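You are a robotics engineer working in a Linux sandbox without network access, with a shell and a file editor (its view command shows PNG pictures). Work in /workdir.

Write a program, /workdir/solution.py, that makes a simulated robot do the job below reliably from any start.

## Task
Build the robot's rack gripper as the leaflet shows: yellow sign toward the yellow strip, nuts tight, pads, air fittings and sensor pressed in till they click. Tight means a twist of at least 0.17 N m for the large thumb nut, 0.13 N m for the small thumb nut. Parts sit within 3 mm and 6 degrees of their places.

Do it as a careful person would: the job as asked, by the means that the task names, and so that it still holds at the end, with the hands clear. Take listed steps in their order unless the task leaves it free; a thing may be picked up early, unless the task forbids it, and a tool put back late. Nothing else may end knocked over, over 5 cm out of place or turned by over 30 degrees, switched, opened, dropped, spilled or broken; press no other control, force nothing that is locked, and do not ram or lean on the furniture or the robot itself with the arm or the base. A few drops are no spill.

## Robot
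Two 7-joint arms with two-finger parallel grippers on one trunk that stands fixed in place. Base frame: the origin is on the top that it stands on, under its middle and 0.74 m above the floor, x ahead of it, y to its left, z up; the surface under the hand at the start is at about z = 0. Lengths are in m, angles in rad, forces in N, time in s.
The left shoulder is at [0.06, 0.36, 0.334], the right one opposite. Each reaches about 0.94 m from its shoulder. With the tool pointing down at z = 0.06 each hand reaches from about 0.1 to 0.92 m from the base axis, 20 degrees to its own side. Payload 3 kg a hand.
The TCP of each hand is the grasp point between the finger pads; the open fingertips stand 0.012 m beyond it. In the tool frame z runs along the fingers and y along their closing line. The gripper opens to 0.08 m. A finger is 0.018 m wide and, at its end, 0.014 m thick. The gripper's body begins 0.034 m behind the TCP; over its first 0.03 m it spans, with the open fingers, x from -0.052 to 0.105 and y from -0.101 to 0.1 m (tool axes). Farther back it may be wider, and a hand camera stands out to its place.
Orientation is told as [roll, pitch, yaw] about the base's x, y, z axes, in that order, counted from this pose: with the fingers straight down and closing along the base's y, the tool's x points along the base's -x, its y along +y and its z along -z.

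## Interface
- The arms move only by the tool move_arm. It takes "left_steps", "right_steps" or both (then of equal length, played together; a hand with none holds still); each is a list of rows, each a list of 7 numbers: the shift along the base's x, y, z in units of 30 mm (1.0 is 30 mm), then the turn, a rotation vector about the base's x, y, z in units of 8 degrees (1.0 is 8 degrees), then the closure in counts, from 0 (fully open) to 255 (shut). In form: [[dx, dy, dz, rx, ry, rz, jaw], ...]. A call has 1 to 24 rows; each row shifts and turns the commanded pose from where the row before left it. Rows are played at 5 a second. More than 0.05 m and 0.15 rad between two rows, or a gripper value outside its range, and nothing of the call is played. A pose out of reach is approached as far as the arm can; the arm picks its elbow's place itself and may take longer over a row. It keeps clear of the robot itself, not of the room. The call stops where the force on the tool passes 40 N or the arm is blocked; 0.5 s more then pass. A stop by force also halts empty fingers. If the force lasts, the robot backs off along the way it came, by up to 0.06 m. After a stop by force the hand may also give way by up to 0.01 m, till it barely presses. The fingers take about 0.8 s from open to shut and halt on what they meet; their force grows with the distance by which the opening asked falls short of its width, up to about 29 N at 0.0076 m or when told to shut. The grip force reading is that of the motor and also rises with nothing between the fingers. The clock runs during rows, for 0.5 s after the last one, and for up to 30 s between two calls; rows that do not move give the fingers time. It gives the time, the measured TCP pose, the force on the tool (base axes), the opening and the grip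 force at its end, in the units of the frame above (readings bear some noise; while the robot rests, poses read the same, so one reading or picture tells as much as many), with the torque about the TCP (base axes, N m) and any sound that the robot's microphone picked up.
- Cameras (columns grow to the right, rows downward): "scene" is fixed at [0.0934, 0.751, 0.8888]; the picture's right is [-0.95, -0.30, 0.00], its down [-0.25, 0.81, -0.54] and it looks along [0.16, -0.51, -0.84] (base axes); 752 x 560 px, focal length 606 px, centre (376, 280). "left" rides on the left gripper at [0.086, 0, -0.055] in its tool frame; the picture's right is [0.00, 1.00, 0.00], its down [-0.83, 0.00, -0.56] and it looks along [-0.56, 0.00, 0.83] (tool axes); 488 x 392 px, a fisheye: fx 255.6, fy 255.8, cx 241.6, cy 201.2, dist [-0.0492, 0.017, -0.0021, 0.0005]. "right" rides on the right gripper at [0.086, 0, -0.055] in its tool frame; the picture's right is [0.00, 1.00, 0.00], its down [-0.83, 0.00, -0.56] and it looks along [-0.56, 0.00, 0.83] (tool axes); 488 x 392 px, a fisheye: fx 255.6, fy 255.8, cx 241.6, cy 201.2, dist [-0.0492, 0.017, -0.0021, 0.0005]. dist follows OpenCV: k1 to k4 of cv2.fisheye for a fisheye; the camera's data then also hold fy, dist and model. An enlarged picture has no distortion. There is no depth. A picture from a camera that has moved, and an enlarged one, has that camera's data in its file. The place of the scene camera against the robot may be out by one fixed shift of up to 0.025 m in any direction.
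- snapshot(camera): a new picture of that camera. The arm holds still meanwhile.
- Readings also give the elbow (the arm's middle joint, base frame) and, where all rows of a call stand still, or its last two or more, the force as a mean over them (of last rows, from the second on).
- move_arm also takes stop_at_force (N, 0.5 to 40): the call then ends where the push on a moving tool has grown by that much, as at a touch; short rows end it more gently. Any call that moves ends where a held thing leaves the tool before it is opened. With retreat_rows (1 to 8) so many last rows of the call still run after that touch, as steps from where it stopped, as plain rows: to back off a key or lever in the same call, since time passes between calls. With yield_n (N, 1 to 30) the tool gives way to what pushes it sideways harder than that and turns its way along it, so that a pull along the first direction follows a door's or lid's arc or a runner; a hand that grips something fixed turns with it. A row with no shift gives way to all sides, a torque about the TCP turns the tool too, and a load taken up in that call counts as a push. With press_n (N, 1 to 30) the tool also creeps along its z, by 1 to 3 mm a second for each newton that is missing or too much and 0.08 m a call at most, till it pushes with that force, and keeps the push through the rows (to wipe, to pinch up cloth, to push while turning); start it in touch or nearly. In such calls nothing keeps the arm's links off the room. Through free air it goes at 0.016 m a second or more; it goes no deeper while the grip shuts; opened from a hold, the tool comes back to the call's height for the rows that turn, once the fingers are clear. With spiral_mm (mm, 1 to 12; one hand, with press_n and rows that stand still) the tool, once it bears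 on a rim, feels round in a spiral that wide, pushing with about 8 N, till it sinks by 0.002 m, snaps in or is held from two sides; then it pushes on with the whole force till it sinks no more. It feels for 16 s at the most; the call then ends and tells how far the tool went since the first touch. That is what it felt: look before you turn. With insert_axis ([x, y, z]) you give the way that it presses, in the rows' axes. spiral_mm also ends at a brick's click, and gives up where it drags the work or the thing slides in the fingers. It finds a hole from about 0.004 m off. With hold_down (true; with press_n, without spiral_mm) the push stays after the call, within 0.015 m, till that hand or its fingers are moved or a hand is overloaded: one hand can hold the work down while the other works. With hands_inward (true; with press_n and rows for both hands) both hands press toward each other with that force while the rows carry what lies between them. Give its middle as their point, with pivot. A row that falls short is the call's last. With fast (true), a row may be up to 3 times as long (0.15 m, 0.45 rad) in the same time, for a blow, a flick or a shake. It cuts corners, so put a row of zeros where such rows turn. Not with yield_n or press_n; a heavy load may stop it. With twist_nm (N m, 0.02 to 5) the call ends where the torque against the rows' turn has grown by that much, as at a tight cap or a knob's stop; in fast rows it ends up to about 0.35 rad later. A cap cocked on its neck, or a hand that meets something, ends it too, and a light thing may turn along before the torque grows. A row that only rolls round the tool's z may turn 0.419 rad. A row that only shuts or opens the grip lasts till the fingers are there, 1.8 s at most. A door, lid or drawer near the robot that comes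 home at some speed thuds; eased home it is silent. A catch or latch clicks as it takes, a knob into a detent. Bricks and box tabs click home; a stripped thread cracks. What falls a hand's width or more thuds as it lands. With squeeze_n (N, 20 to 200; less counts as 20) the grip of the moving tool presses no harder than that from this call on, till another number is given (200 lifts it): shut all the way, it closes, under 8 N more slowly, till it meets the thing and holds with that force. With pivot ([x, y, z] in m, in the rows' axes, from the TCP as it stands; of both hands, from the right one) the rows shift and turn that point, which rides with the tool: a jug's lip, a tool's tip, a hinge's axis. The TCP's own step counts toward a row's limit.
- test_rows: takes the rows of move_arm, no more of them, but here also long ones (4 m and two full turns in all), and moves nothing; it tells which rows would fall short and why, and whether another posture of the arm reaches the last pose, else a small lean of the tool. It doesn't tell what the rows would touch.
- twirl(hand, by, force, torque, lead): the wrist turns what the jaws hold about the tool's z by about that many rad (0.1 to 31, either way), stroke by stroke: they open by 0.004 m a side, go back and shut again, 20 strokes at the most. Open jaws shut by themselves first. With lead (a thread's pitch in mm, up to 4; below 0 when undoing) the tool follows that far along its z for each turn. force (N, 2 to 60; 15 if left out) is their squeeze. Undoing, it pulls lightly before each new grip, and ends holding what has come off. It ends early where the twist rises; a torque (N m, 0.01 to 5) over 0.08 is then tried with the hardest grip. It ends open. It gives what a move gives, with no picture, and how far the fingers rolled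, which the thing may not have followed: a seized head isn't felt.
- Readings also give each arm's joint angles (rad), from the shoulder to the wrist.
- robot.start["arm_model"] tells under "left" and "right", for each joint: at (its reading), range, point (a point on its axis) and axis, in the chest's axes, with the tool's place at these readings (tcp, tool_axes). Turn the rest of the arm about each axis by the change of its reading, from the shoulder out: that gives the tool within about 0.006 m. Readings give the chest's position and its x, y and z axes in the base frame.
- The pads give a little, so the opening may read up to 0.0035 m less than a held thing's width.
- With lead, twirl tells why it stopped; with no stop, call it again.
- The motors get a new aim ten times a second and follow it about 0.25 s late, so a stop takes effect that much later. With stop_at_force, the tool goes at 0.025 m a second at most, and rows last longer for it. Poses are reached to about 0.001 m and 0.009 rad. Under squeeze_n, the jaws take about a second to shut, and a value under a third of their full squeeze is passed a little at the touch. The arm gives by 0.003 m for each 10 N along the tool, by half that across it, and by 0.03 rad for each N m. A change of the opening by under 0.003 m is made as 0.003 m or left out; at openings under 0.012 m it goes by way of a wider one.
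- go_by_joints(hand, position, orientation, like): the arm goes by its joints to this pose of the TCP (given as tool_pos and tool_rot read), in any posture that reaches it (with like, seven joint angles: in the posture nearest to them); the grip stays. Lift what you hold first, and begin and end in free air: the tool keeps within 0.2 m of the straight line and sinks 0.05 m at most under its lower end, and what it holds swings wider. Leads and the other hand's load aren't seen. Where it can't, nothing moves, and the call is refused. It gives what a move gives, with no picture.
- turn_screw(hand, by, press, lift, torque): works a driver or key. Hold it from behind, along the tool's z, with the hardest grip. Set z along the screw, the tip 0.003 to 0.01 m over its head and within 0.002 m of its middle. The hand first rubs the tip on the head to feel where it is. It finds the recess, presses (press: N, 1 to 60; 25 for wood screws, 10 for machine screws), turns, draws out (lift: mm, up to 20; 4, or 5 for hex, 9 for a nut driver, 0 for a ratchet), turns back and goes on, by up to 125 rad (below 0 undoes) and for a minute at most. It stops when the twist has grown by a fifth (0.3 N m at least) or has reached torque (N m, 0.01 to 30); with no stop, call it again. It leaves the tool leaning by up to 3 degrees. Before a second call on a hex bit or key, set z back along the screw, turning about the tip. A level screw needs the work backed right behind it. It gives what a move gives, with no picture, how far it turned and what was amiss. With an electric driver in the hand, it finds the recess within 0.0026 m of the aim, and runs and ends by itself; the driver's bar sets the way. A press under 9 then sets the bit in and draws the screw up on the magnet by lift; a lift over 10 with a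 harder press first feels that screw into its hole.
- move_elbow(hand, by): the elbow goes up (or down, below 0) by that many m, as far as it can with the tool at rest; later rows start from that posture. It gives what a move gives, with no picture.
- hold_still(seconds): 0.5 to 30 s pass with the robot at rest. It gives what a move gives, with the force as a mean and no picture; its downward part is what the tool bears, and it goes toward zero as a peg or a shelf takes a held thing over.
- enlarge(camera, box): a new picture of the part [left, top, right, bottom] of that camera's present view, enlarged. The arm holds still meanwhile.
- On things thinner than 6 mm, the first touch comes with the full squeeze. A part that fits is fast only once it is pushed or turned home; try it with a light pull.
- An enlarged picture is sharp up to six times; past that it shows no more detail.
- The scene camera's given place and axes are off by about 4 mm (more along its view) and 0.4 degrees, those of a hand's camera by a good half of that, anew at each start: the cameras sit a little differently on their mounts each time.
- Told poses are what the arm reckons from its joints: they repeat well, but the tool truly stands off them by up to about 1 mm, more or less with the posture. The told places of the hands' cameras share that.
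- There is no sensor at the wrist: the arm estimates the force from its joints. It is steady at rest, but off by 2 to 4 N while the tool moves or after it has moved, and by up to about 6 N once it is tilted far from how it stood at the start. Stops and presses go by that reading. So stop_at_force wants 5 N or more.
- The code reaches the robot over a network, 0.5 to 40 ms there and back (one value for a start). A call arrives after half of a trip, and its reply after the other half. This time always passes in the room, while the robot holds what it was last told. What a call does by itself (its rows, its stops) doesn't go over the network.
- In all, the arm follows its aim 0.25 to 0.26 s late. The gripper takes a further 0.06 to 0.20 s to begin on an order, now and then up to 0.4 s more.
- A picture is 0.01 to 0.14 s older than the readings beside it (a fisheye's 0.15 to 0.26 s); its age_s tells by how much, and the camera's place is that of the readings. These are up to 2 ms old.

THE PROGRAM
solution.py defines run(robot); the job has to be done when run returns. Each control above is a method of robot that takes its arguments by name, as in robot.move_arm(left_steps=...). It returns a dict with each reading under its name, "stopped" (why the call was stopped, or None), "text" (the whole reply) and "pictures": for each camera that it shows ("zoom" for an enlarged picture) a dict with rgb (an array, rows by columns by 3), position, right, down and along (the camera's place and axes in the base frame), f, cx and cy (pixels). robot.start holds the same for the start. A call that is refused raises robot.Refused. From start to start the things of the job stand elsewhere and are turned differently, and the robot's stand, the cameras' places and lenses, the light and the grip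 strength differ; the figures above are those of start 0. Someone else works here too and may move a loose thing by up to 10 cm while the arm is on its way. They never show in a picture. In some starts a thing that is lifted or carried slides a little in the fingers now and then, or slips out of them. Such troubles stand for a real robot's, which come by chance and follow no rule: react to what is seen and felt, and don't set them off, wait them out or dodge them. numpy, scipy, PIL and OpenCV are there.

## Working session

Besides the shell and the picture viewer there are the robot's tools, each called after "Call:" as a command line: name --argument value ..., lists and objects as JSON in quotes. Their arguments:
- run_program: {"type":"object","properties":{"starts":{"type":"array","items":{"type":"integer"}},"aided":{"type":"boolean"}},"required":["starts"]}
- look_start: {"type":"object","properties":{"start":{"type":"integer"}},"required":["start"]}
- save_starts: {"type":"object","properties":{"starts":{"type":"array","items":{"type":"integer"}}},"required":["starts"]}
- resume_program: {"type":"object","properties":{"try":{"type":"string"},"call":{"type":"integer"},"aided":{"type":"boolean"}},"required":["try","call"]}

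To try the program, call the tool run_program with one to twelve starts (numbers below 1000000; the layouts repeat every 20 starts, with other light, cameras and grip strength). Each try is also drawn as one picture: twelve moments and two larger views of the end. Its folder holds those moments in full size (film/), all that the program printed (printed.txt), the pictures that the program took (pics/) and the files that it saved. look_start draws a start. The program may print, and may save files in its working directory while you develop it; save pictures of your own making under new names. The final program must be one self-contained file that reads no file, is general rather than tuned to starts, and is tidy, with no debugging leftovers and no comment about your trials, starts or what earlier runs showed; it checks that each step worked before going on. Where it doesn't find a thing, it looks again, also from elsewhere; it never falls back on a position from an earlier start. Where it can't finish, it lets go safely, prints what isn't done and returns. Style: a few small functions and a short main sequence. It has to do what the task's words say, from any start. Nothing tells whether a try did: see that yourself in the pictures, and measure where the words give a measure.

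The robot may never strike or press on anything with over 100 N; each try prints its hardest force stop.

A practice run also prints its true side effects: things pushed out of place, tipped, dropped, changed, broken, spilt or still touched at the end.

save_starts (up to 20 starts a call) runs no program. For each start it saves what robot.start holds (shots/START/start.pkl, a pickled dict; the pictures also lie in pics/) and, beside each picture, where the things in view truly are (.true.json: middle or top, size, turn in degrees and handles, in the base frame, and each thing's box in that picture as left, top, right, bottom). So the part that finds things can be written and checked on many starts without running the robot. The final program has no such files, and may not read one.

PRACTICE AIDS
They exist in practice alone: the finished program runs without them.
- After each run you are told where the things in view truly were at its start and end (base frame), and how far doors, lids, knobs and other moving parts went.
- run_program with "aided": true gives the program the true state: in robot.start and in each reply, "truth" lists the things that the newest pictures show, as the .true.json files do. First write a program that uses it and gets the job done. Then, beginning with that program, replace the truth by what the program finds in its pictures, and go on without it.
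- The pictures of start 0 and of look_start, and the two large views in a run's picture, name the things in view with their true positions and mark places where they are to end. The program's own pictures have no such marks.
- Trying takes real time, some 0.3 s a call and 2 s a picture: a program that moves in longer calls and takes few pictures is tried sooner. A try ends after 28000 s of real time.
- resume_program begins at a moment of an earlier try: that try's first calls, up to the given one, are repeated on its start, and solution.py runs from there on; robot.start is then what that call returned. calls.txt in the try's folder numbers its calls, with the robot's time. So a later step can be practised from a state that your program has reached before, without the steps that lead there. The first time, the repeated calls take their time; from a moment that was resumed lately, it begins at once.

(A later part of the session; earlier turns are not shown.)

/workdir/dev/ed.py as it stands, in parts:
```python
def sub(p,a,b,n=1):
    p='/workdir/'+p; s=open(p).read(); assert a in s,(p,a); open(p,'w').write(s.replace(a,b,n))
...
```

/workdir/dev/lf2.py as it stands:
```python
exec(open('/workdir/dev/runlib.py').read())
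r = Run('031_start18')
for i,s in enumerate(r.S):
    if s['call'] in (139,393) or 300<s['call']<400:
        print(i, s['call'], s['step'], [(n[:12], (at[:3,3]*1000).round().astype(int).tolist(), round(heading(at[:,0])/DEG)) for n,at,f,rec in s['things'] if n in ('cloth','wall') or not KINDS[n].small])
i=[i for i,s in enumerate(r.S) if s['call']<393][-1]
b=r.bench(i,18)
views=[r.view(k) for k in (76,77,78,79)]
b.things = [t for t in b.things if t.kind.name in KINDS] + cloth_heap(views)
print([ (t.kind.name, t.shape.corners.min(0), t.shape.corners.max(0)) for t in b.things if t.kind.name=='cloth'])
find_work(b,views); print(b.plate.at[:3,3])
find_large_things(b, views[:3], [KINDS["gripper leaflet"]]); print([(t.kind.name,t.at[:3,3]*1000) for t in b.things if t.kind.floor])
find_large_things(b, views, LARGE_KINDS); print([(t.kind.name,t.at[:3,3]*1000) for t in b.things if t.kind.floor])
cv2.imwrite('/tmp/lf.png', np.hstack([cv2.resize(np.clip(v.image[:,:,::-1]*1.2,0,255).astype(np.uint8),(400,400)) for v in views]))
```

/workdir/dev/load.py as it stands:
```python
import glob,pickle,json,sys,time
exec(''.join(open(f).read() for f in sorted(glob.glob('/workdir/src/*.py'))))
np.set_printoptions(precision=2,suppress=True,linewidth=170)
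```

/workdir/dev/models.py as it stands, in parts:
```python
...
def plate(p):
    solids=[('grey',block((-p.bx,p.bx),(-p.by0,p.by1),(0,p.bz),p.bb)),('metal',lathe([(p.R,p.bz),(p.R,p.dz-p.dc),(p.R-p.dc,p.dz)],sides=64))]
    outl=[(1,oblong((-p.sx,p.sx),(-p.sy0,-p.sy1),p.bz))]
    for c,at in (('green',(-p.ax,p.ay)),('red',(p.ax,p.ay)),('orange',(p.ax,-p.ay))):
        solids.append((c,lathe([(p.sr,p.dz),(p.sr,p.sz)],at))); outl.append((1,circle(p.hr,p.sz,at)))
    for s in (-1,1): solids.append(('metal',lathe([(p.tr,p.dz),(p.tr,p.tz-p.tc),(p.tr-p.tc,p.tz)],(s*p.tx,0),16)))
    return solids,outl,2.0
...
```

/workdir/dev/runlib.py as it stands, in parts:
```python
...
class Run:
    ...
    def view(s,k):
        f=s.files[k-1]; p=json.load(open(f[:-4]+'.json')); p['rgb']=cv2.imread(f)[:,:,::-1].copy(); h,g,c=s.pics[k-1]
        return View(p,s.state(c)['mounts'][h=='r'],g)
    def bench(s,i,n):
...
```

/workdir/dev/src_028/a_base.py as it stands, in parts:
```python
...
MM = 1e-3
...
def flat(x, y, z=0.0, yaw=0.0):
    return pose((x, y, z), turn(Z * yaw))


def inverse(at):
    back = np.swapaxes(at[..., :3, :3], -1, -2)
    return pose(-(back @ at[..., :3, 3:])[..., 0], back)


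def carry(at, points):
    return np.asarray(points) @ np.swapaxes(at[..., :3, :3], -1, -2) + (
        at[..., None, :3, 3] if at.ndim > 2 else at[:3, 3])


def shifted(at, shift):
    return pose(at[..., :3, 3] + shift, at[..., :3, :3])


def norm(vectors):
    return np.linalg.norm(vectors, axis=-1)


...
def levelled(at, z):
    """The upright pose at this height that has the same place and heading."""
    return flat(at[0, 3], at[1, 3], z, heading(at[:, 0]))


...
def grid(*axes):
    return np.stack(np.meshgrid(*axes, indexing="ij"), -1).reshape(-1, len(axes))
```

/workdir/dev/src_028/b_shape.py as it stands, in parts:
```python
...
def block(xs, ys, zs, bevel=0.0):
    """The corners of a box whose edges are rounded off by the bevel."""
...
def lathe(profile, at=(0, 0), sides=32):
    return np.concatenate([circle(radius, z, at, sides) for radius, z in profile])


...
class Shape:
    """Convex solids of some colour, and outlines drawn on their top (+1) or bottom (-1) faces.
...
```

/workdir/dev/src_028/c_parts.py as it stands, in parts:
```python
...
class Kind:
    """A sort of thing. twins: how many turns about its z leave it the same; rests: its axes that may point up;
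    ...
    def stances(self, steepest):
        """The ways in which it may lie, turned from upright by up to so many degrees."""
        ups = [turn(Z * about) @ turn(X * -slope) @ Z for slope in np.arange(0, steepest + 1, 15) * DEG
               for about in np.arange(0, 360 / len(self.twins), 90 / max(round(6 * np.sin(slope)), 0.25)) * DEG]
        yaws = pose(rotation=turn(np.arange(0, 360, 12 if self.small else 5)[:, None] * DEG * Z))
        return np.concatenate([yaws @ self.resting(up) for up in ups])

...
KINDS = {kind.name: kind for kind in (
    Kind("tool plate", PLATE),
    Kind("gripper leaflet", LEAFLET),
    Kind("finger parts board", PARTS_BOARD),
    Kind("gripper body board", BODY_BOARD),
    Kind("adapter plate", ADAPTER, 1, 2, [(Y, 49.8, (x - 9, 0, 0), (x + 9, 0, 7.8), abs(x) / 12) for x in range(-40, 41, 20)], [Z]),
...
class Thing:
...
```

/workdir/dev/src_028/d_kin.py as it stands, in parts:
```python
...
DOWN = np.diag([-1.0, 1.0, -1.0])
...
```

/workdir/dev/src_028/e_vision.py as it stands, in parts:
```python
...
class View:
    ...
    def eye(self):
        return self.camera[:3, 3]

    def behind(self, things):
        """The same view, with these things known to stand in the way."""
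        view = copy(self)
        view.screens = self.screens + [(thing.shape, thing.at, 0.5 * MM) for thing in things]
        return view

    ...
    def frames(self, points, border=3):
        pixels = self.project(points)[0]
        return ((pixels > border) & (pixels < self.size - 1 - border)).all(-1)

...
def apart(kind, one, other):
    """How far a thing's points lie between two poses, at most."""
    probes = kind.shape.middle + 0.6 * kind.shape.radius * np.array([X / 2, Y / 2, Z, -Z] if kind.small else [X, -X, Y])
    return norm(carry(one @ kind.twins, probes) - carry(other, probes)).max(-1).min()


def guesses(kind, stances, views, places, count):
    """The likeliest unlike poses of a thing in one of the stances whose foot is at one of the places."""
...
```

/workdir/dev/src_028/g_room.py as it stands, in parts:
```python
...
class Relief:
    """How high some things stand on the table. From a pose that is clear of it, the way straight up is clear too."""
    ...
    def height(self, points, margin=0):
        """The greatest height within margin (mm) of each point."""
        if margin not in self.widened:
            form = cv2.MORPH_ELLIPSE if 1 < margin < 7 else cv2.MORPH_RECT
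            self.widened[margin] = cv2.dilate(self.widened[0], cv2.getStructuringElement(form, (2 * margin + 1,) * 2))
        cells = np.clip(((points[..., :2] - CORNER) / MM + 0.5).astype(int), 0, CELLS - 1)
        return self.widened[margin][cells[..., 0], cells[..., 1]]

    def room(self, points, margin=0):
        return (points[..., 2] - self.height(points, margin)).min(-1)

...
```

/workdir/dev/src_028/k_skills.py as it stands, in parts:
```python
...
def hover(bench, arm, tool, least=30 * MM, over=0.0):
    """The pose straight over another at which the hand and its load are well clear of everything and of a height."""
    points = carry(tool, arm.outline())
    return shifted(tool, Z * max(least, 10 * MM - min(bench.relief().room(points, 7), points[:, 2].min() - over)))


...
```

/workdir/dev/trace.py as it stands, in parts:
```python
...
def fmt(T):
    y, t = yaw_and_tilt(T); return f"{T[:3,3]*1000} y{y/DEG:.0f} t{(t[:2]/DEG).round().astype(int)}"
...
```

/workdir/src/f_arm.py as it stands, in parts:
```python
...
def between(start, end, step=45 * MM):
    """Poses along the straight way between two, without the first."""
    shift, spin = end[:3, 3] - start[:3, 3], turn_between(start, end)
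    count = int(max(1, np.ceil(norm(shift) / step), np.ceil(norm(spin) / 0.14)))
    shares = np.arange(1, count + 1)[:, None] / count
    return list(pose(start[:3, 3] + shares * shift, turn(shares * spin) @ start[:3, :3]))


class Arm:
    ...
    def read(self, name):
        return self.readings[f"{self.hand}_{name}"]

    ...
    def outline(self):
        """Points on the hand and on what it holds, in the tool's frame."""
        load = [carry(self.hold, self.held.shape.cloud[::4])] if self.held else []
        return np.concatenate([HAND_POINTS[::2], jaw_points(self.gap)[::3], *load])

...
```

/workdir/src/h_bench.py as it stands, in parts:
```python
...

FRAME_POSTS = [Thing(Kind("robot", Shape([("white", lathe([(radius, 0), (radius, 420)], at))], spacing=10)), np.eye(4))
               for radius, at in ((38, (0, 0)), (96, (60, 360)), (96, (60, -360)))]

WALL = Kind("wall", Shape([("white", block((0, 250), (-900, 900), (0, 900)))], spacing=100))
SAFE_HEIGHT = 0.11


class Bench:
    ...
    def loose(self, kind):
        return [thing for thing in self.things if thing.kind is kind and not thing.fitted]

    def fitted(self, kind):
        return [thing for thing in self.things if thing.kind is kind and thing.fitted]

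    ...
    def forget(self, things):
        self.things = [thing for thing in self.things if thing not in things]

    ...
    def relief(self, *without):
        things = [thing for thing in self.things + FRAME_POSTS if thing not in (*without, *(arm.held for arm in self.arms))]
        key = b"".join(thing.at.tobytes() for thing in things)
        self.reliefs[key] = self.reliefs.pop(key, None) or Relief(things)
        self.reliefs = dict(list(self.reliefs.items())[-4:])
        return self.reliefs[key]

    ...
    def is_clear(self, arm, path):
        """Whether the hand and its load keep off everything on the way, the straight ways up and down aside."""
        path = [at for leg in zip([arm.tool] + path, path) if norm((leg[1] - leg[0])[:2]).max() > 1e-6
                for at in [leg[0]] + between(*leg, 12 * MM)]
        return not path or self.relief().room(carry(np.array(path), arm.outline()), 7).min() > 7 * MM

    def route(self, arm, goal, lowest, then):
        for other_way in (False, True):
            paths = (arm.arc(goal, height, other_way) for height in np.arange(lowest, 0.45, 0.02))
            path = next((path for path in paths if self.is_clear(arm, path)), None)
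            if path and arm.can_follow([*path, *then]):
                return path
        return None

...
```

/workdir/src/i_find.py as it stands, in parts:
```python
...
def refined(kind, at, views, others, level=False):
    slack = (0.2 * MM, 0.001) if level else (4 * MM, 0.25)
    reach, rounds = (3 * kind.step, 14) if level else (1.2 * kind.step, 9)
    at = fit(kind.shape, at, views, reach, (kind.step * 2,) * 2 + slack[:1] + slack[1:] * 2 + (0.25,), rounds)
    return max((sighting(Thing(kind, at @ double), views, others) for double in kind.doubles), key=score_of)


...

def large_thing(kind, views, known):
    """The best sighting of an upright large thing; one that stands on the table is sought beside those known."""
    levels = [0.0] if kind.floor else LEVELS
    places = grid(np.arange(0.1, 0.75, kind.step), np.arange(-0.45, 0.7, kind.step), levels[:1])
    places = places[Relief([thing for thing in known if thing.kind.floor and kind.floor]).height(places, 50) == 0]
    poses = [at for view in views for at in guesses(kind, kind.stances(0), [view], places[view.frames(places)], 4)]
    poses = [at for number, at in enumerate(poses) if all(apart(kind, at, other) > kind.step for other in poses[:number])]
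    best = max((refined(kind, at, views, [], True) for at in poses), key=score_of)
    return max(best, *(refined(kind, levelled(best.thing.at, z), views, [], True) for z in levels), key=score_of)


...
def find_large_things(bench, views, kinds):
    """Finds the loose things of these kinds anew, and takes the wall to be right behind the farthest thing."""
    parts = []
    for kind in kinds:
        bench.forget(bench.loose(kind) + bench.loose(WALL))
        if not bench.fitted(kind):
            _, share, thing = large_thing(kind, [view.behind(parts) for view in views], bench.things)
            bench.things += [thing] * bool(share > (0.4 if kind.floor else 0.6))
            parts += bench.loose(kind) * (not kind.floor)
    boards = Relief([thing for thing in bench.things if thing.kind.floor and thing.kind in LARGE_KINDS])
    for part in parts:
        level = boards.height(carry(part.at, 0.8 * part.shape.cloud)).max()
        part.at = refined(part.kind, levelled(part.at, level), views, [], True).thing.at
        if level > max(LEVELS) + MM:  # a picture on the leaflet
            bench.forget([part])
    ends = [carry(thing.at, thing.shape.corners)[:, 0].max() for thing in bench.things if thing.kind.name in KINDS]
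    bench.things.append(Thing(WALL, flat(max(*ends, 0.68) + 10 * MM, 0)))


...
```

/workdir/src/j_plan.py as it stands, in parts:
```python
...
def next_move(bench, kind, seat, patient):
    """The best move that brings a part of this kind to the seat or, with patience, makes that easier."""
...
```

```bash
cd /workdir && cat > dev/lf3.py <<'E'
exec(open('/workdir/dev/runlib.py').read())
import sys
K = KINDS['gripper leaflet']
for d in sys.argv[1:]:
    r = Run(os.path.basename(d))
    ks = [i+1 for i,l in enumerate([l for l in open(r.d+'/trace.txt') if l.rstrip().endswith('PIC')]) if 'overview' in l]
    true = [at for n,at,f,rec in r.S[0]['things'] if n=='gripper leaflet'][0]
    floor=[Thing(KINDS[n],at) for n,at,f,rec in r.S[0]['things'] if n in ('tool plate','finger parts board','gripper body board')]
    for j in range(0,min(len(ks),8),4):
        views=[r.view(k) for k in ks[j:j+4]]
        if len(views)<4 or np.diff(ks[j:j+4]).max()>1: break
        t=refined(K,true,views,[],True); 
        out=[]
        for known in (floor[:1],floor):
            places = grid(np.arange(0.1, 0.75, K.step), np.arange(-0.45, 0.7, K.step), [0.])
            places = places[Relief(known).height(places, 50) == 0]
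            ranks=[]; wrong=-9
            t0=time.time()
            for v in views:
                g=guesses(K,K.stances(0),[v],places[v.frames(places)],8)
                ss=[refined(K,at,views,[],True) for at in g]
                ok=[i for i,s in enumerate(ss) if apart(K,s.thing.at,t.thing.at)<0.01]
                wrong=max([wrong]+[s.score for i,s in enumerate(ss) if i not in ok]); ranks.append(ok[0] if ok else None)
            out.append((ranks,round(float(wrong),2),round(time.time()-t0)))
        print(d[-11:],j,'true',round(t.score,2),out,flush=True)
E
(OPENBLAS_NUM_THREADS=1 python dev/lf3.py runs/031_* > /tmp/a.txt 2>&1 & OPENBLAS_NUM_THREADS=1 python dev/lf3.py runs/030_* > /tmp/b.txt 2>&1; wait); cat /tmp/a.txt /tmp/b.txt
```

```text
031_start16 0 true 0.61 [([None, None, 0, None], 0.19, 5), ([None, None, 0, None], 0.2, 5)]
031_start16 4 true 0.71 [([None, None, 0, None], -0.24, 5), ([None, None, 0, None], -0.24, 4)]
031_start17 0 true 0.61 [([None, None, 0, None], 0.11, 5), ([None, None, 0, None], 0.11, 4)]
031_start17 4 true 0.69 [([None, None, 0, None], 0.19, 5), ([None, None, 0, None], 0.19, 4)]
031_start18 0 true 0.85 [([None, None, 1, None], 0.31, 4), ([None, None, 1, None], 0.31, 4)]
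031_start18 4 true 0.69 [([None, None, 3, None], 0.12, 5), ([None, None, 4, None], 0.16, 4)]
031_start19 0 true 0.59 [([None, None, 0, None], 0.07, 5), ([None, None, 0, None], 0.07, 4)]
/031_start4 0 true 0.55 [([None, None, 0, None], 0.08, 5), ([None, None, 0, None], 0.08, 4)]
/030_start0 0 true 0.49 [([None, None, 0, None], 0.24, 5), ([None, None, 0, None], 0.24, 4)]
/030_start0 4 true 0.56 [([None, None, 0, None], 0.23, 5), ([None, None, 0, None], 0.23, 4)]
030_start11 0 true 0.5 [([None, None, 0, None], -0.01, 5), ([None, None, 0, None], -0.01, 4)]
030_start14 0 true 0.72 [([None, None, 1, None], 0.11, 4), ([None, None, 1, None], 0.11, 4)]
030_start14 4 true 0.69 [([None, None, 2, None], 0.08, 5), ([None, None, 1, None], 0.08, 4)]
030_start15 0 true 0.64 [([None, None, 0, None], 0.26, 5), ([None, None, 0, None], 0.26, 4)]
030_start15 4 true 0.53 [([None, None, 0, None], 0.22, 5), ([None, None, 0, None], 0.22, 5)]
/030_start8 0 true 0.8 [([None, 0, 1, None], 0.27, 4), ([None, 0, 1, None], 0.27, 4)]
/030_start8 4 true 0.85 [([2, 0, 1, None], 0.19, 4), ([2, 0, 1, None], 0.19, 4)]
```

```bash
cd /workdir && cp -r src dev/src_031 && cat > /tmp/e1.py <<'E'
exec(open('/workdir/dev/ed.py').read())
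sub('src/h_bench.py','''FRAME_POSTS = [Thing(Kind("robot", Shape([("white", lathe([(radius, 0), (radius, 420)], at))], spacing=10)), np.eye(4))
               for radius, at in ((38, (0, 0)), (96, (60, 360)), (96, (60, -360)))]

WALL = Kind("wall", Shape([("white", block((0, 250), (-900, 900), (0, 900)))], spacing=100))
SAFE_HEIGHT = 0.11
''','''POSTS, POST_HEIGHT = ((38, (0, 0)), (96, (60, 360)), (96, (60, -360))), 420
FRAME_POSTS = [Thing(Kind("robot", Shape([("white", lathe([(radius, 0), (radius, POST_HEIGHT)], at))], spacing=10)), np.eye(4))
               for radius, at in POSTS]
WALL = Kind("wall", Shape([("white", block((0, 250), (-900, 900), (0, 900)))], spacing=100))
SAFE_HEIGHT = 0.11


def off_posts(points):
    """How far each set of points keeps from the robot's trunk and from the bases of its arms."""
    gaps = [np.maximum(norm(points[..., :2] / MM - at) - radius, points[..., 2] / MM - POST_HEIGHT) for radius, at in POSTS]
    return np.min(gaps, axis=(0, -1)) * MM
''')
sub('src/h_bench.py','''        """Whether the hand and its load keep off everything on the way, the straight ways up and down aside."""
        path = [at for leg in zip([arm.tool] + path, path) if norm((leg[1] - leg[0])[:2]).max() > 1e-6
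                for at in [leg[0]] + between(*leg, 12 * MM)]
        return not path or self.relief().room(carry(np.array(path), arm.outline()), 7).min() > 7 * MM
''','''        """Whether the hand and its load keep off everything on the way, the straight ways up and down aside.
        A way that begins or ends right beside one of the robot's posts only has to come no nearer to it."""
        path = [at for leg in zip([arm.tool] + path, path) if norm((leg[1] - leg[0])[:2]).max() > 1e-6
                for at in [leg[0]] + between(*leg, 12 * MM)]
        if not path:
            return True
        points = carry(np.array(path), arm.outline())
        if self.relief(*FRAME_POSTS).room(points, 7).min() < 7 * MM:
            return False
        gaps = off_posts(points)
        return gaps.min() > min(9 * MM, gaps[0], gaps[-1]) - 1.5 * MM
''')
sub('src/k_skills.py','''    return shifted(tool, Z * max(least, 10 * MM - min(bench.relief().room(points, 7), points[:, 2].min() - over)))''',
'''    room = min(bench.relief(*FRAME_POSTS).room(points, 7), points[:, 2].min() - over)
    return shifted(tool, Z * max(least, 10 * MM - room))''')
sub('src/i_find.py','''def large_thing(kind, views, known):
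    """The best sighting of an upright large thing; one that stands on the table is sought beside those known."""''',
'''def large_thing(kind, views, known, last_seen=()):
    """The best sighting of an upright large thing; one that stands on the table is sought beside those known."""''')
sub('src/i_find.py','''    poses = [at for view in views for at in guesses(kind, kind.stances(0), [view], places[view.frames(places)], 4)]
''','''    poses = [levelled(thing.at, levels[0]) for thing in last_seen]
    poses += [at for view in views for at in guesses(kind, kind.stances(0), [view], places[view.frames(places)], 10)]
''')
sub('src/i_find.py','''        bench.forget(bench.loose(kind) + bench.loose(WALL))
        if not bench.fitted(kind):
            _, share, thing = large_thing(kind, [view.behind(parts) for view in views], bench.things)
''','''        last_seen = bench.loose(kind)
        bench.forget(last_seen + bench.loose(WALL))
        if not bench.fitted(kind):
            _, share, thing = large_thing(kind, [view.behind(parts) for view in views], bench.things, last_seen)
''')
E
python /tmp/e1.py && dev/build.sh dev/trace.py && cat dev/data.py | head -40 && OPENBLAS_NUM_THREADS=1 python dev/lf2.py | tail -2; grep -n "def levelled" -A6 src/*.py
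```

```text
2020 solution.py
exec(open('/workdir/dev/fake.py').read())
import os
RUNS={10:'019_start10',**{s%100:f'020_start{s}' for s in (*range(100,110),111,112)}}
for d in sorted(glob.glob('/workdir/runs/021_start*')): RUNS[int(d.split('start')[1])%20]=os.path.basename(d)
def dataset(n):
    d='/workdir/runs/'+RUNS[n]; J=json.load(open(d+'/log.json')); out=[]
    for l,f in zip(J['log'],sorted(glob.glob(d+'/pics/*zoom.png'))):
        p=json.load(open(f[:-4]+'.json')); p['rgb']=cv2.imread(f)[:,:,::-1].copy(); l=dict(l,pic=p,file=f); out.append(l)
    return out,J['truth']
def calibrated(n):
    """views with calibrated mounts, cached"""
    L,T=dataset(n); f=f'/workdir/dev/cal{n}.pkl'
    if not os.path.exists(f):
        b=Bench(Fake(n)); t=[t for t in T if t['name']=='tool plate'][0]; P=flat(*t['centre'][:2],0,t['yaw']*DEG)@flat(0,.003); M={}
        for a in b.arms:
            M['plate'+a.hand]=a.calibrate([View(l['pic'],CAMERA,l['gap']) for l in L if l['tag']=='cal' and l['hand']==a.hand],P); M[a.hand]=a.mount
        pickle.dump(M,open(f,'wb'))
    M=pickle.load(open(f,'rb'))
    for l in L: l['view']=View(l['pic'],M[l['hand']],l['gap'])
    return L,T,M
[('tool plate', array([288.92, 154.22,   0.05])), ('finger parts board', array([300.96, -90.04,  -0.2 ])), ('gripper body board', array([308.26, 374.64,   0.56])), ('cloth', array([0., 0., 0.])), ('gripper leaflet', array([604.3 , 184.06,  -0.69])), ('wall', array([735.55,   0.  ,   0.  ]))]
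[('tool plate', array([288.92, 154.22,   0.05])), ('cloth', array([0., 0., 0.])), ('gripper leaflet', array([604.19, 183.59,  -0.57])), ('finger parts board', array([301.15, -90.25,  -0.26])), ('gripper body board', array([307.41, 374.77,   0.37])), ('wall', array([736.22,   0.  ,   0.  ]))]
src/a_base.py:93:def levelled(at, z):
src/a_base.py-94-    """The upright pose at this height that has the same place and heading."""
src/a_base.py-95-    return flat(at[0, 3], at[1, 3], z, heading(at[:, 0]))
src/a_base.py-96-
src/a_base.py-97-
src/a_base.py-98-def wrap(angle):
src/a_base.py-99-    return (angle + np.pi) % (2 * np.pi) - np.pi
```

```bash
cd /workdir && cat dev/fake.py | head -60; grep -n "Mishap\|STOP the force on the tool passed\|leant" runs/031_start1[67]/trace.txt | cut -c1-220; grep -n "^#### recover" runs/031_start1[67]/trace.txt
```

```text
exec(open('/workdir/dev/load.py').read())
class Fake:
    class Refused(Exception): pass
    def __init__(s,n): s.start=pickle.load(open(f'/workdir/shots/{n%20}/start.pkl','rb'))
def truths(n):
    T=[]
    for f in glob.glob(f'/workdir/shots/{n}/pics/*.true.json'):
        for t in json.load(open(f))['things']:
            if not any(o['name']==t['name'] and norm(np.array(o['centre'])-t['centre'])<0.004 for o in T): T.append(t)
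    return T
def fmt(T):
    y, t = yaw_and_tilt(T); return f"{(T[:3,3]*1000).round()} y{y/DEG:.0f} t{(t[:2]/DEG).round().astype(int)}"
runs/031_start16/trace.txt:1483:1298 2090s take>shut_on>grip>stay r 1  [ 417.5 -277.8   14.9] y30 t[-1  4] F [-0.6  0.1  3.7] Tz -0.32 gap 12.0   STOP the force on the tool passed its limit at 40 N (the readings are from
runs/031_start16/trace.txt:192:#### recover Missing('the green air fitting slipped out of the hand') rss 560 wall 790
runs/031_start17/trace.txt:226:#### recover Missing('the green air fitting slipped out of the hand') rss 575 wall 851
runs/031_start17/trace.txt:1173:#### recover Missing('the gripper finger slipped out of the hand') rss 712 wall 2502
runs/031_start17/trace.txt:1233:#### recover Trouble("the gripper finger doesn't sit in the hand as it should") rss 712 wall 2714
runs/031_start17/trace.txt:1283:#### recover Missing("the gripper finger isn't where it should be") rss 712 wall 2835
```

```bash
cd /workdir && cat > dev/tl.sh <<'E'
#!/bin/sh
# tl.sh run from to [width]
sed -n "$2,$3p" /workdir/runs/$1/trace.txt | grep -v -E "PIC$|TEST" | sed -E "s/ +/ /g; s/\[ /[/g; s/ \]/]/g; s/^[0-9]+ w>//; s/'//g; s/stop_at_force/saf/; s/the force on the tool changed by as much.*/touch/; s/^([0-9]+ [0-9]+s) [a-z_>]*>([a-z_]+>[a-z_]+) /\1 \2 /; s/q\[[^]]*\]//" | cut -c1-${4:-170}
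E
chmod +x dev/tl.sh; dev/tl.sh 031_start16 1472 1490; echo; dev/tl.sh 031_start17 1150 1300 150
```

```text
1286 2070s lift>move l 6 [416.5 -273.2 47.6] y-59 t[-1 -27] F [-0.6 1. 0.] Tz 0.08 gap 42.4 
1288 2075s follow>move l 24 [499.4 373.1 361.4] y-5 t[-1 -13] F [1.9 0.7 -0.3] Tz -0.17 gap 42.4  
1289 2079s follow>move l 16 [249.9 679.1 419.] y45 t[0 0] F [1.2 1.4 0.1] Tz 0.13 gap 42.4  
== next_move cpu 0.2 finger pad right cost 0.24 w12/28 pick [418.4 -276.6 14.5] y30 t[0 5] place [270.1 210.8 116.6] y-94 t[0 5]
1292 2080s grip>stay r 1 [249.8 -680.1 419.] y-45 t[0 0] F [-0.6 0.4 1.4] Tz -0.11 gap 29.0 
1294 2085s follow>move r 23 [418.3 -276.3 44.] y30 t[0 5] F [-0.1 0.8 1.7] Tz -0.22 gap 29.0  
 check_place v149 finger pad d [-0.9 -0.9 -0.1] [0.1 -1. -0.1] z -0.1 0.91 true[0.8 0.7 0.2] tilt0
 way [63, 44]
1296 2088s come_down>move r 11 {saf: 12} [417.7 -278.2 14.2] y30 t[0 4] F [-1.5 0.9 2.7] Tz -0.35 gap 29.0 
1297 2089s settle>move r 4 [417. -277.6 14.2] y30 t[-1 4] F [-0.5 0.7 2.5] Tz -0.06 gap 29.0 
1298 2090s grip>stay r 1 [417.5 -277.8 14.9] y30 t[-1 4] F [-0.6 0.1 3.7] Tz -0.32 gap 12.0 STOP the force on the tool passed its limit at 40 N (the readings are from 
1299 2091s take>move r 4 [417.5 -278.2 19.4] y30 t[-1 4] F [-0.1 0.6 1.] Tz -0.24 gap 12.0 
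1300 2093s lift>move r 6 [417.7 -278.7 44.4] y30 t[-1 4] F [-1. 1.5 1.6] Tz -0.17 gap 12.0 
 check_hold v150 finger pad d [0.5 0.3 0.3] [-2.2 1.1 0.] z 29.7 0.79 0.9 0.9 0.73 0.62 0.6 0.75 true[1. 0.5 0.4] tilt2
1303 2099s follow>move r 24 [393.1 50.9 114.4] y-173 t[1 3] F [-0.4 -0.5 0.2] Tz -0.19 gap 12.0  
1304 2102s follow>move r 15 [269.7 213.5 148.5] y-94 t[1 3] F [-1. 0.3 0.6] Tz -0.34 gap 12.0  

 check_hold v142 gripper finger d [-0.1 -0.7 -0.5] [-1.4 -0.1 -0.1] z 56.4 0.77 0.64 0.5 0.61 0.47 0.46 0.34 true[0.3 0.7 1.6] tilt55
1039 1699s follow>move r 19 [505.1 -257.5 41.] y-150 t[-1 -31] F [0.6 0.3 -0.7] Tz 0.04 gap 19.5  
 check_hold v143 gripper finger d [-0.3 0. -0.4] [0.1 0. -0.3] z 32.7 0.7 0.5 0.43 0.57 0.6 0.52 0.23 true[0. -0.2 1.2] tilt19
1041 1701s set_down>move r 5 [505.7 -256.1 23.4] y-150 t[-1 -31] F [0.4 -1.2 0.] Tz 0.01 gap 19.5 
1042 1703s lower>move r 10 {saf: 9} [506.4 -256.9 15.1] y-150 t[0 -31] F [-2.2 -1.7 6.6] Tz -0.12 gap 19.5 
1043 1705s grip>stay r 1 [506.4 -256.8 15.2] y-150 t[0 -31] F [-0.1 -0.4 0.9] Tz -0.06 gap 26.5 
1044 1706s lift>move r 6 [506.6 -256.7 43.6] y-150 t[0 -31] F [2.2 0.4 -0.9] Tz 0.05 gap 26.5 
== next_move cpu 0.1 gripper finger right cost 0.00 w6/22 pick [490.8 -265.3 36.5] y-60 t[0 0] place [406.1 207.6 108.] y90 t[0 0]
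1047 1707s grip>stay r 1 [506.6 -256.7 43.6] y-150 t[0 -31] F [2.1 0.3 -0.8] Tz 0.05 gap 22.5 
1049 1712s follow>move r 24 [497.6 -260.9 110.] y62 t[0 -14] F [-0.5 0.9 -0.1] Tz -0.06 gap 22.5  
1050 1717s follow>move r 22 [490.2 -264.9 68.8] y-60 t[0 0] F [0.5 1.1 0.] Tz 0.18 gap 22.5  
 check_place v144 gripper finger d [1.9 0.7 0.1] [0.3 -1.9 1.1] z 0.1 0.47 true[0.9 -0.4 0.4] tilt0
 way [6, -63]
1052 1720s come_down>move r 12 {saf: 12} [492.8 -264.4 36.4] y-59 t[2 -1] F [-0.1 -0.7 -0.5] Tz 0.22 gap 22.5 
1053 1722s settle>move r 4 [492.6 -264.9 36.1] y-59 t[2 -1] F [-0.1 -0.6 -0.1] Tz 0.11 gap 22.5 
1054 1723s grip>stay r 1 [492.6 -264.9 36.1] y-59 t[2 -1] F [-0.1 -0.5 -0.2] Tz 0.12 gap 5.5 
1055 1724s take>move r 4 [492.8 -265. 41.1] y-59 t[2 -1] F [0.4 0.1 -0.5] Tz -0.07 gap 5.5 
1056 1726s lift>move r 6 [492.5 -265.4 65.8] y-59 t[2 -1] F [1.7 -0.7 -0.7] Tz 0.05 gap 5.5 
 check_hold v145 gripper finger d [-0.1 -0.2 -0.2] [-0.1 -0.3 0.6] z 29.6 0.59 0.61 0.6 0.43 0.59 0.61 0.21 true[0.1 0.2 0.9] tilt2
1059 line_up>travel>follow>move move_arm REFUSED the gripper finger slipped out of the hand {right_steps: [[0.0, 0.5820781391227067, 0.137657749014455
#### recover Missing(the gripper finger slipped out of the hand) rss 712 wall 2502
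1060 1730s lift>move l 4 [249.9 679.9 420.1] y45 t[0 0] F [1.5 -1.3 0.8] Tz 0.05 gap 60.9 
1061 1731s grip>stay l 1 [249.9 679.9 420.1] y45 t[0 0] F [1.6 -1.3 0.7] Tz 0.05 gap 39.9 
1062 1732s lift>move r 6 [492.4 -150. 125.5] y-19 t[1 0] F [0.9 0. -0.9] Tz 0.02 gap 0.0 
1063 1734s grip>stay r 1 [492.5 -150. 125.5] y-19 t[1 0] F [0.9 -0.1 -0.8] Tz 0.02 gap 39.9 
1065 1737s follow>move r 11 [533.5 -108.3 152.] y32 t[0 34] F [1.4 -0.9 0.2] Tz -0.08 gap 39.9 
1068 1741s follow>move r 19 [482. -89.5 150.9] y-67 t[0 0] F [-0.1 0.1 -0.9] Tz 0.2 gap 39.9 
1071 1746s follow>move r 23 [486.3 -171.8 150.8] y73 t[0 0] F [0.5 0.9 0.3] Tz -0.01 gap 39.9 
1074 1751s follow>move r 23 [536.4 -106.7 150.6] y-147 t[0 0] F [0.9 -0.4 -0.6] Tz 0.2 gap 39.9 
== recognise cpu 4.2 
1077 1761s follow>move r 24 [484.4 -217.7 330.2] y80 t[0 21] F [1. -1.7 -0.5] Tz -0.09 gap 39.9  
1078 1764s follow>move r 16 [442.7 -271.8 326.9] y0 t[0 34] F [1.9 -0.5 1.] Tz -0.07 gap 39.9  
1081 1768s follow>move r 14 [443.6 78. 327.] y0 t[0 34] F [0.8 0.6 -0.2] Tz 0.11 gap 39.9  
1083 1769s unwind>move r 4 [443.6 77.9 359.6] y0 t[0 34] F [1.1 -0.3 -0.8] Tz 0.01 gap 39.9 
1084 1771s use>unwind r go_by_joints {position: [0.46981634732571165, -0.17432218673383387, 0.4139], orientation: [0, 0, 0.42581353516018744], like: [
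1086 1774s follow>move r 10 [395.4 78.2 408.8] y0 t[0 11] F [2.5 0.2 0.6] Tz -0.04 gap 39.9  
1089 1779s follow>move r 24 [248.7 -679.4 421.5] y-45 t[0 0] F [0.1 -0.9 0.5] Tz -0.01 gap 39.9  
1090 1780s follow>move r 3 [249.4 -678.9 421.3] y-45 t[0 0] F [0.3 -0.8 0.3] Tz -0.07 gap 39.9  
1091 1782s unwind>move l 4 [250. 680. 419.9] y45 t[0 0] F [2. 0.2 1.9] Tz -0.05 gap 39.9 
1092 1787s use>unwind l go_by_joints {position: [0.45104753083162036, 0.5824697748471781, 0.4139], orientation: [0, 0, 0.517629665166644], like: [-0.5
1094 1789s follow>move l 10 [443.5 427.8 327.7] y-0 t[0 34] F [2. 1. 3.] Tz 0.18 gap 39.9  
1097 1824s follow>move l 24 [527.5 70.8 209.3] y-156 t[0 34] F [-3.6 1.2 1.] Tz -0.16 gap 39.9 
1098 1828s follow>move l 15 [528.1 -164.4 150.9] y127 t[0 34] F [-1. 0.4 -0.5] Tz -0.06 gap 39.9 
1101 1830s follow>move l 9 [576.7 -233.6 151.3] y126 t[0 0] F [-0.1 -0.6 2.] Tz -0.02 gap 39.9 
1104 1836s follow>move l 23 [555.4 -153.7 150.4] y-94 t[0 0] F [0.2 -0.6 1.5] Tz 0.05 gap 39.9 
1107 1841s follow>move l 23 [521.5 -230.4 150.7] y47 t[0 0] F [0. 0.6 2.4] Tz 0.15 gap 39.9 
== recognise cpu 5.8 gripper finger [553.4 -195.4 23.4] tilt90 true[1.6 0.4 -0.4] tilt90
== survey cpu 64.7 lacks []
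#### fasten gripper finger rss 712 wall 2664
1110 1854s follow>move l 24 [499.9 544.9 379.8] y45 t[0 0] F [-0.1 0.5 2.] Tz 0.03 gap 39.9  
1111 1856s follow>move l 11 [250. 680.3 420.4] y45 t[0 0] F [-1.1 0.2 -0.1] Tz 0.04 gap 39.9  
== next_move cpu 1.6 gripper finger right cost 1.89 w20/36 pick [548.8 -182.2 21.8] y-71 t[0 40] place [502.9 -258.3 16.3] y-150 t[0 -30]
1114 1857s grip>stay r 1 [249.3 -679.2 420.9] y-45 t[0 0] F [0.9 0.2 0.3] Tz -0.03 gap 35.9 
1116 1862s follow>move r 22 [549.7 -181.8 71.3] y-71 t[0 40] F [1. 0.4 1.8] Tz 0.21 gap 35.9  
 check_place v158 gripper finger d [0.9 -0.1 0.] [0.6 -0.2 -0.1] z 23.5 0.64 true[0.7 0.5 -0.4] tilt90
 way [39, -30]
1118 1866s come_down>move r 16 {saf: 12} [548.9 -182.1 21.5] y-71 t[1 40] F [0.8 1. 2.9] Tz 0.09 gap 35.9 
1119 1868s settle>move r 4 [549.7 -182.7 21.5] y-71 t[1 40] F [0.4 1.1 2.3] Tz 0.21 gap 35.9 
1120 1869s grip>stay r 1 [549.6 -182.9 22.2] y-71 t[0 40] F [-0.3 1.8 3.] Tz 0.03 gap 19.3 
1121 1870s take>move r 4 [550. -182. 26.9] y-71 t[0 40] F [0.7 1.7 1.2] Tz 0.04 gap 19.3 
1122 1872s lift>move r 6 [549.7 -182.4 52.] y-71 t[0 40] F [-0.5 1.7 0.5] Tz -0.16 gap 19.3 
 check_hold v159 gripper finger d [-0.3 -0.1 -0.9] [-0.4 0.1 0.2] z 52.3 0.67 0.39 0.38 0.39 0.67 0.45 0.26 true[0.2 0.2 0.7] tilt90
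1125 1878s follow>move r 24 [522.7 -229. 47.3] y98 t[0 -2] F [1.1 1.1 0.4] Tz 0.08 gap 19.3  
1126 1882s follow>move r 19 [503.1 -257.6 43.7] y-150 t[0 -30] F [0.7 -1.7 0.4] Tz -0.14 gap 19.3  
 check_hold v160 gripper finger d [-0.2 -0.1 1.3] [-0.2 -0.8 0.1] z 35.5 0.12 0.28 0.29 0.15 0.12 0.13 0.11 true[-14. -8.6 -27.5] tilt69
#### recover Trouble("the gripper finger doesnt sit in the hand as it should") rss 712 wall 2714
1128 1884s lift>move l 4 [250.1 680.3 420.3] y45 t[0 0] F [-0.7 0.7 -0.1] Tz 0.11 gap 39.9 
1129 1884s grip>stay l 1 [250. 680.3 420.3] y45 t[0 0] F [-0.7 0.7 -0.1] Tz 0.13 gap 39.9 
1130 1886s lift>move r 6 [502.7 -257.3 73.5] y-150 t[0 -30] F [0.4 -0.6 -0.6] Tz -0.13 gap 19.3 
1132 1892s follow>move r 24 [532.9 -215. 61.9] y42 t[0 12] F [0.5 -1.2 -0.3] Tz 0.04 gap 19.3  
1133 1896s follow>move r 19 [550.7 -184.9 55.7] y-71 t[0 40] F [0.5 0.3 4.7] Tz -0.05 gap 19.3  
1134 1897s put_back>move r 9 {saf: 12} [550.5 -183.6 55.4] y-71 t[0 40] F [0.9 0.3 4.2] Tz -0.05 gap 19.3 STOP touch
1135 1898s lower>move r 24 {saf: 9} [550.9 -183.9 55.4] y-71 t[0 41] F [0.5 -0.4 3.4] Tz 0.04 gap 19.3 STOP touch
1136 1899s lower>move r 24 {saf: 9} [550.3 -183.3 55.4] y-71 t[0 40] F [-1.2 0.1 2.4] Tz 0.03 gap 19.3 STOP touch
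1137 1900s grip>stay r 1 [550.2 -183.4 55.3] y-71 t[0 40] F [-1.2 0.6 1.6] Tz 0.1 gap 36.3 
1138 1902s lift>move r 7 [549.9 -183.9 101.2] y-71 t[0 40] F [1.3 2.3 1.8] Tz 0.18 gap 36.3 
1139 1904s lift>move r 4 [549.9 -183.9 101.2] y-71 t[0 40] F [1.3 2.4 1.7] Tz 0.18 gap 36.3 
1140 1905s grip>stay r 1 [549.9 -183.9 101.2] y-71 t[0 40] F [1.3 2.3 1.6] Tz 0.18 gap 40.3 
1143 1908s follow>move r 10 [545.1 -152.7 151.2] y-76 t[0 0] F [0. 0.1 0.] Tz -0.03 gap 40.3 
1146 1913s follow>move r 23 [534.1 -234.4 150.4] y63 t[0 0] F [0.2 0.4 0.2] Tz 0.08 gap 40.3 
1149 1918s follow>move r 23 [595.3 -178.4 151.] y-157 t[0 0] F [0. 0.3 1.4] Tz 0.02 gap 40.3 
== recognise cpu 4.3 gripper finger [548.8 -170.2 22.4] tilt90 true[-0.8 0.2 0.6] tilt90
#### fasten gripper finger rss 712 wall 2767
== next_move cpu 1.5 gripper finger right cost 1.60 w20/36 pick [545. -156.7 20.8] y-74 t[0 40] place [502.9 -258.3 16.3] y-150 t[0 -30]
1153 1925s grip>stay r 1 [595.3 -178.4 151.] y-157 t[0 0] F [0.2 0.3 1.2] Tz 0.02 gap 36.3 
1155 1930s follow>move r 24 [563.8 -164.7 126.6] y37 t[0 24] F [2.3 -1.2 0.2] Tz 0.18 gap 36.3  
1156 1935s follow>move r 20 [542.3 -156.6 71.3] y-74 t[0 40] F [1. 1.3 1.3] Tz 0.14 gap 36.3  
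 check_place v164 gripper finger d [-0.4 -0.9 0.] [0.1 -0.3 0.] z 22.3 0.64 true[-0.4 1.1 0.6] tilt90
 way [39, -19]
1158 1938s come_down>move r 16 {saf: 12} [545.5 -157.8 20.4] y-74 t[0 40] F [0.2 1.5 1.9] Tz 0.12 gap 36.3 
1159 1940s settle>move r 4 [544.3 -157.4 20.5] y-74 t[0 40] F [1.6 1.6 1.6] Tz 0.13 gap 36.3 
1160 1941s grip>stay r 1 [544.3 -157.4 20.5] y-74 t[0 40] F [1.5 1.6 1.5] Tz 0.14 gap 19.3 
1161 1942s take>move r 4 [544.2 -157.5 25.4] y-74 t[0 40] F [0.4 1.6 1.4] Tz -0.09 gap 19.3 
1162 1944s lift>move r 6 [544.5 -157.5 50.3] y-74 t[0 40] F [1.2 1.2 0.3] Tz 0.09 gap 19.3 
 check_hold v165 gripper finger d [-0.2 -0.2 -0.1] [0.2 -0.2 0.3] z 52.0 0.62 0.34 0.33 0.32 0.6 0.41 0.29 true[-0.1 0.4 0.9] tilt90
1165 1950s follow>move r 24 [522.3 -220.1 46.] y96 t[0 -2] F [0.9 0.4 0.4] Tz 0.05 gap 19.3  
1166 1954s follow>move r 19 [503.5 -258.4 42.1] y-150 t[0 -30] F [2.2 0.5 1.1] Tz -0.01 gap 19.3  
 check_hold v166 gripper finger d [-0.4 -0.3 -4.] [-4.6 8. -0.4] z 28.8 0.63 0.41 0.39 0.72 0.55 0.54 0.38 true[0.4 0.3 4.1] tilt20
1168 1956s set_down>move r 5 [503.5 -257.4 29.2] y-150 t[0 -21] F [1.4 -0.2 0.5] Tz -0.03 gap 19.3 
1169 1959s lower>move r 11 {saf: 9} [504.2 -258.3 19.] y-150 t[0 -21] F [0.7 0.2 0.2] Tz 0.12 gap 19.3 
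1170 1960s grip>stay r 1 [504.3 -258.2 18.9] y-151 t[1 -21] F [1.2 -0.3 0.7] Tz 0.03 gap 36.3 
1171 1962s lift>move r 6 [504.1 -258.1 48.5] y-150 t[1 -21] F [1.7 -0.1 -0.4] Tz -0.21 gap 36.3 
== next_move cpu 0.1 gripper finger right cost 0.00 w6/22 pick [490.8 -265.3 36.5] y-60 t[0 0] place [406.5 208.7 108.6] y90 t[0 0]
1174 1963s grip>stay r 1 [504.1 -258.2 48.4] y-150 t[1 -21] F [1.7 0. -0.5] Tz -0.21 gap 22.5 
1176 1968s follow>move r 24 [497.7 -262.2 111.] y62 t[0 -9] F [-0.1 0.7 -0.1] Tz -0.07 gap 22.5  
1177 1973s follow>move r 22 [492.7 -265.8 69.4] y-60 t[0 0] F [0.2 -0.3 0.1] Tz -0.07 gap 22.5  
 check_place v167 gripper finger d [0. 0. 0.] [0. 0. 0.] z -0.0 0.35 true[5.8 0.3 0.5] tilt0
#### recover Missing("the gripper finger isnt where it should be") rss 712 wall 2835
1179 1974s lift>move l 4 [250.1 680.2 420.3] y45 t[0 0] F [-0.2 0. -0.7] Tz -0.06 gap 39.9 
1180 1975s grip>stay l 1 [250.1 680.2 420.3] y45 t[0 0] F [-0.2 0.1 -0.7] Tz -0.06 gap 39.9 
1181 1976s lift>move r 4 [492.6 -265.8 69.3] y-60 t[0 0] F [0.1 -0.3 0.1] Tz -0.07 gap 22.5 
1182 1978s grip>stay r 1 [492.6 -265.8 69.3] y-60 t[0 0] F [0.1 -0.4 0.] Tz -0.07 gap 39.5 
1184 1981s follow>move r 13 [548. -257.2 152.4] y-2 t[0 34] F [1.3 0. 1.] Tz -0.08 gap 39.5 
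1187 1984s follow>move r 15 [502. -212. 151.] y-81 t[0 0] F [0.8 0.2 0.1] Tz -0.18 gap 39.5 
1190 1990s follow>move r 23 [485.3 -291.8 150.9] y58 t[0 0] F [1.5 0.4 0.8] Tz 0.04 gap 39.5 
1193 1995s follow>move r 23 [549.9 -241.8 150.7] y-162 t[0 0] F [0.9 -0.6 -0.4] Tz 0.12 gap 39.5 
== recognise cpu 5.2 gripper finger [513.9 -254.6 22.6] tilt0 true[0.1 -0.4 1.4] tilt0
#### fasten gripper finger rss 712 wall 2863
== next_move cpu 0.1 gripper finger right cost 0.02 w6/22 pick [496.1 -263.9 35.5] y-62 t[0 0] place [406.5 208.7 108.6] y90 t[0 0]
1197 2001s grip>stay r 1 [549.9 -241.8 150.8] y-162 t[0 0] F [0.8 -0.7 -0.3] Tz 0.13 gap 22.5 
1199 2006s follow>move r 24 [518.5 -256.2 126.7] y42 t[0 0] F [1.1 0.2 1.5] Tz -0.06 gap 22.5  
```

```bash
cd /workdir && cat > dev/post.py <<'E'
exec(open('/workdir/dev/runlib.py').read())
r = Run('031_start18')
b = r.bench(4,18)
def setpose(arm, at):
    arm.readings[arm.hand+'_tool_pos']=at[:3,3].tolist(); arm.readings[arm.hand+'_tool_rot']=Rotation.from_matrix(at[:3,:3]@DOWN.T).as_euler('xyz').tolist()
Arm.can_follow=lambda s,p:True
Bench.use=lambda s,a:None
body=b.loose(KINDS['gripper body'])[0]
seat=b.plate.at@flat(0,0,32.3*MM)
m=next_move(b,body.kind,seat,True); arm=m.arm; pick=body.at@m.grip
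print(arm.hand, m.cost, fmt(pick), fmt(m.goal@m.grip))
arm.readings[arm.hand+'_finger_gap']=m.opening
print('hover', fmt(hover(b,arm,pick,over=body.top)))
arm.readings[arm.hand+'_finger_gap']=m.width
arm.held=body; arm.hold=inverse(m.grip); setpose(arm,pick)
print('off posts', off_posts(carry(pick,arm.outline())))
h=hover(b,arm,pick,25*MM); print('lift',fmt(h)); setpose(arm,h)
home=m.goal@m.grip
above=hover(b,arm,shifted(home,Z*0.02),15*MM,b.work.top)
path=b.route(arm,above,0.0,[home])
for p in path: print(fmt(p), round(float(off_posts(carry(p,arm.outline())))*1000))
E
OPENBLAS_NUM_THREADS=1 python dev/post.py
```

```text
right 2.1258063835000973 [225. 382.  41.] y141 t[  0 -30] [309. 155.  61.] y-176 t[  0 -30]
hover [225. 382.  96.] y141 t[  0 -30]
off posts -0.00430616181240137
lift [225. 382.  66.] y141 t[  0 -30]
[279. 269.  92.] y162 t[  0 -30] 69
[309. 155. 119.] y-176 t[  0 -30] 152
```

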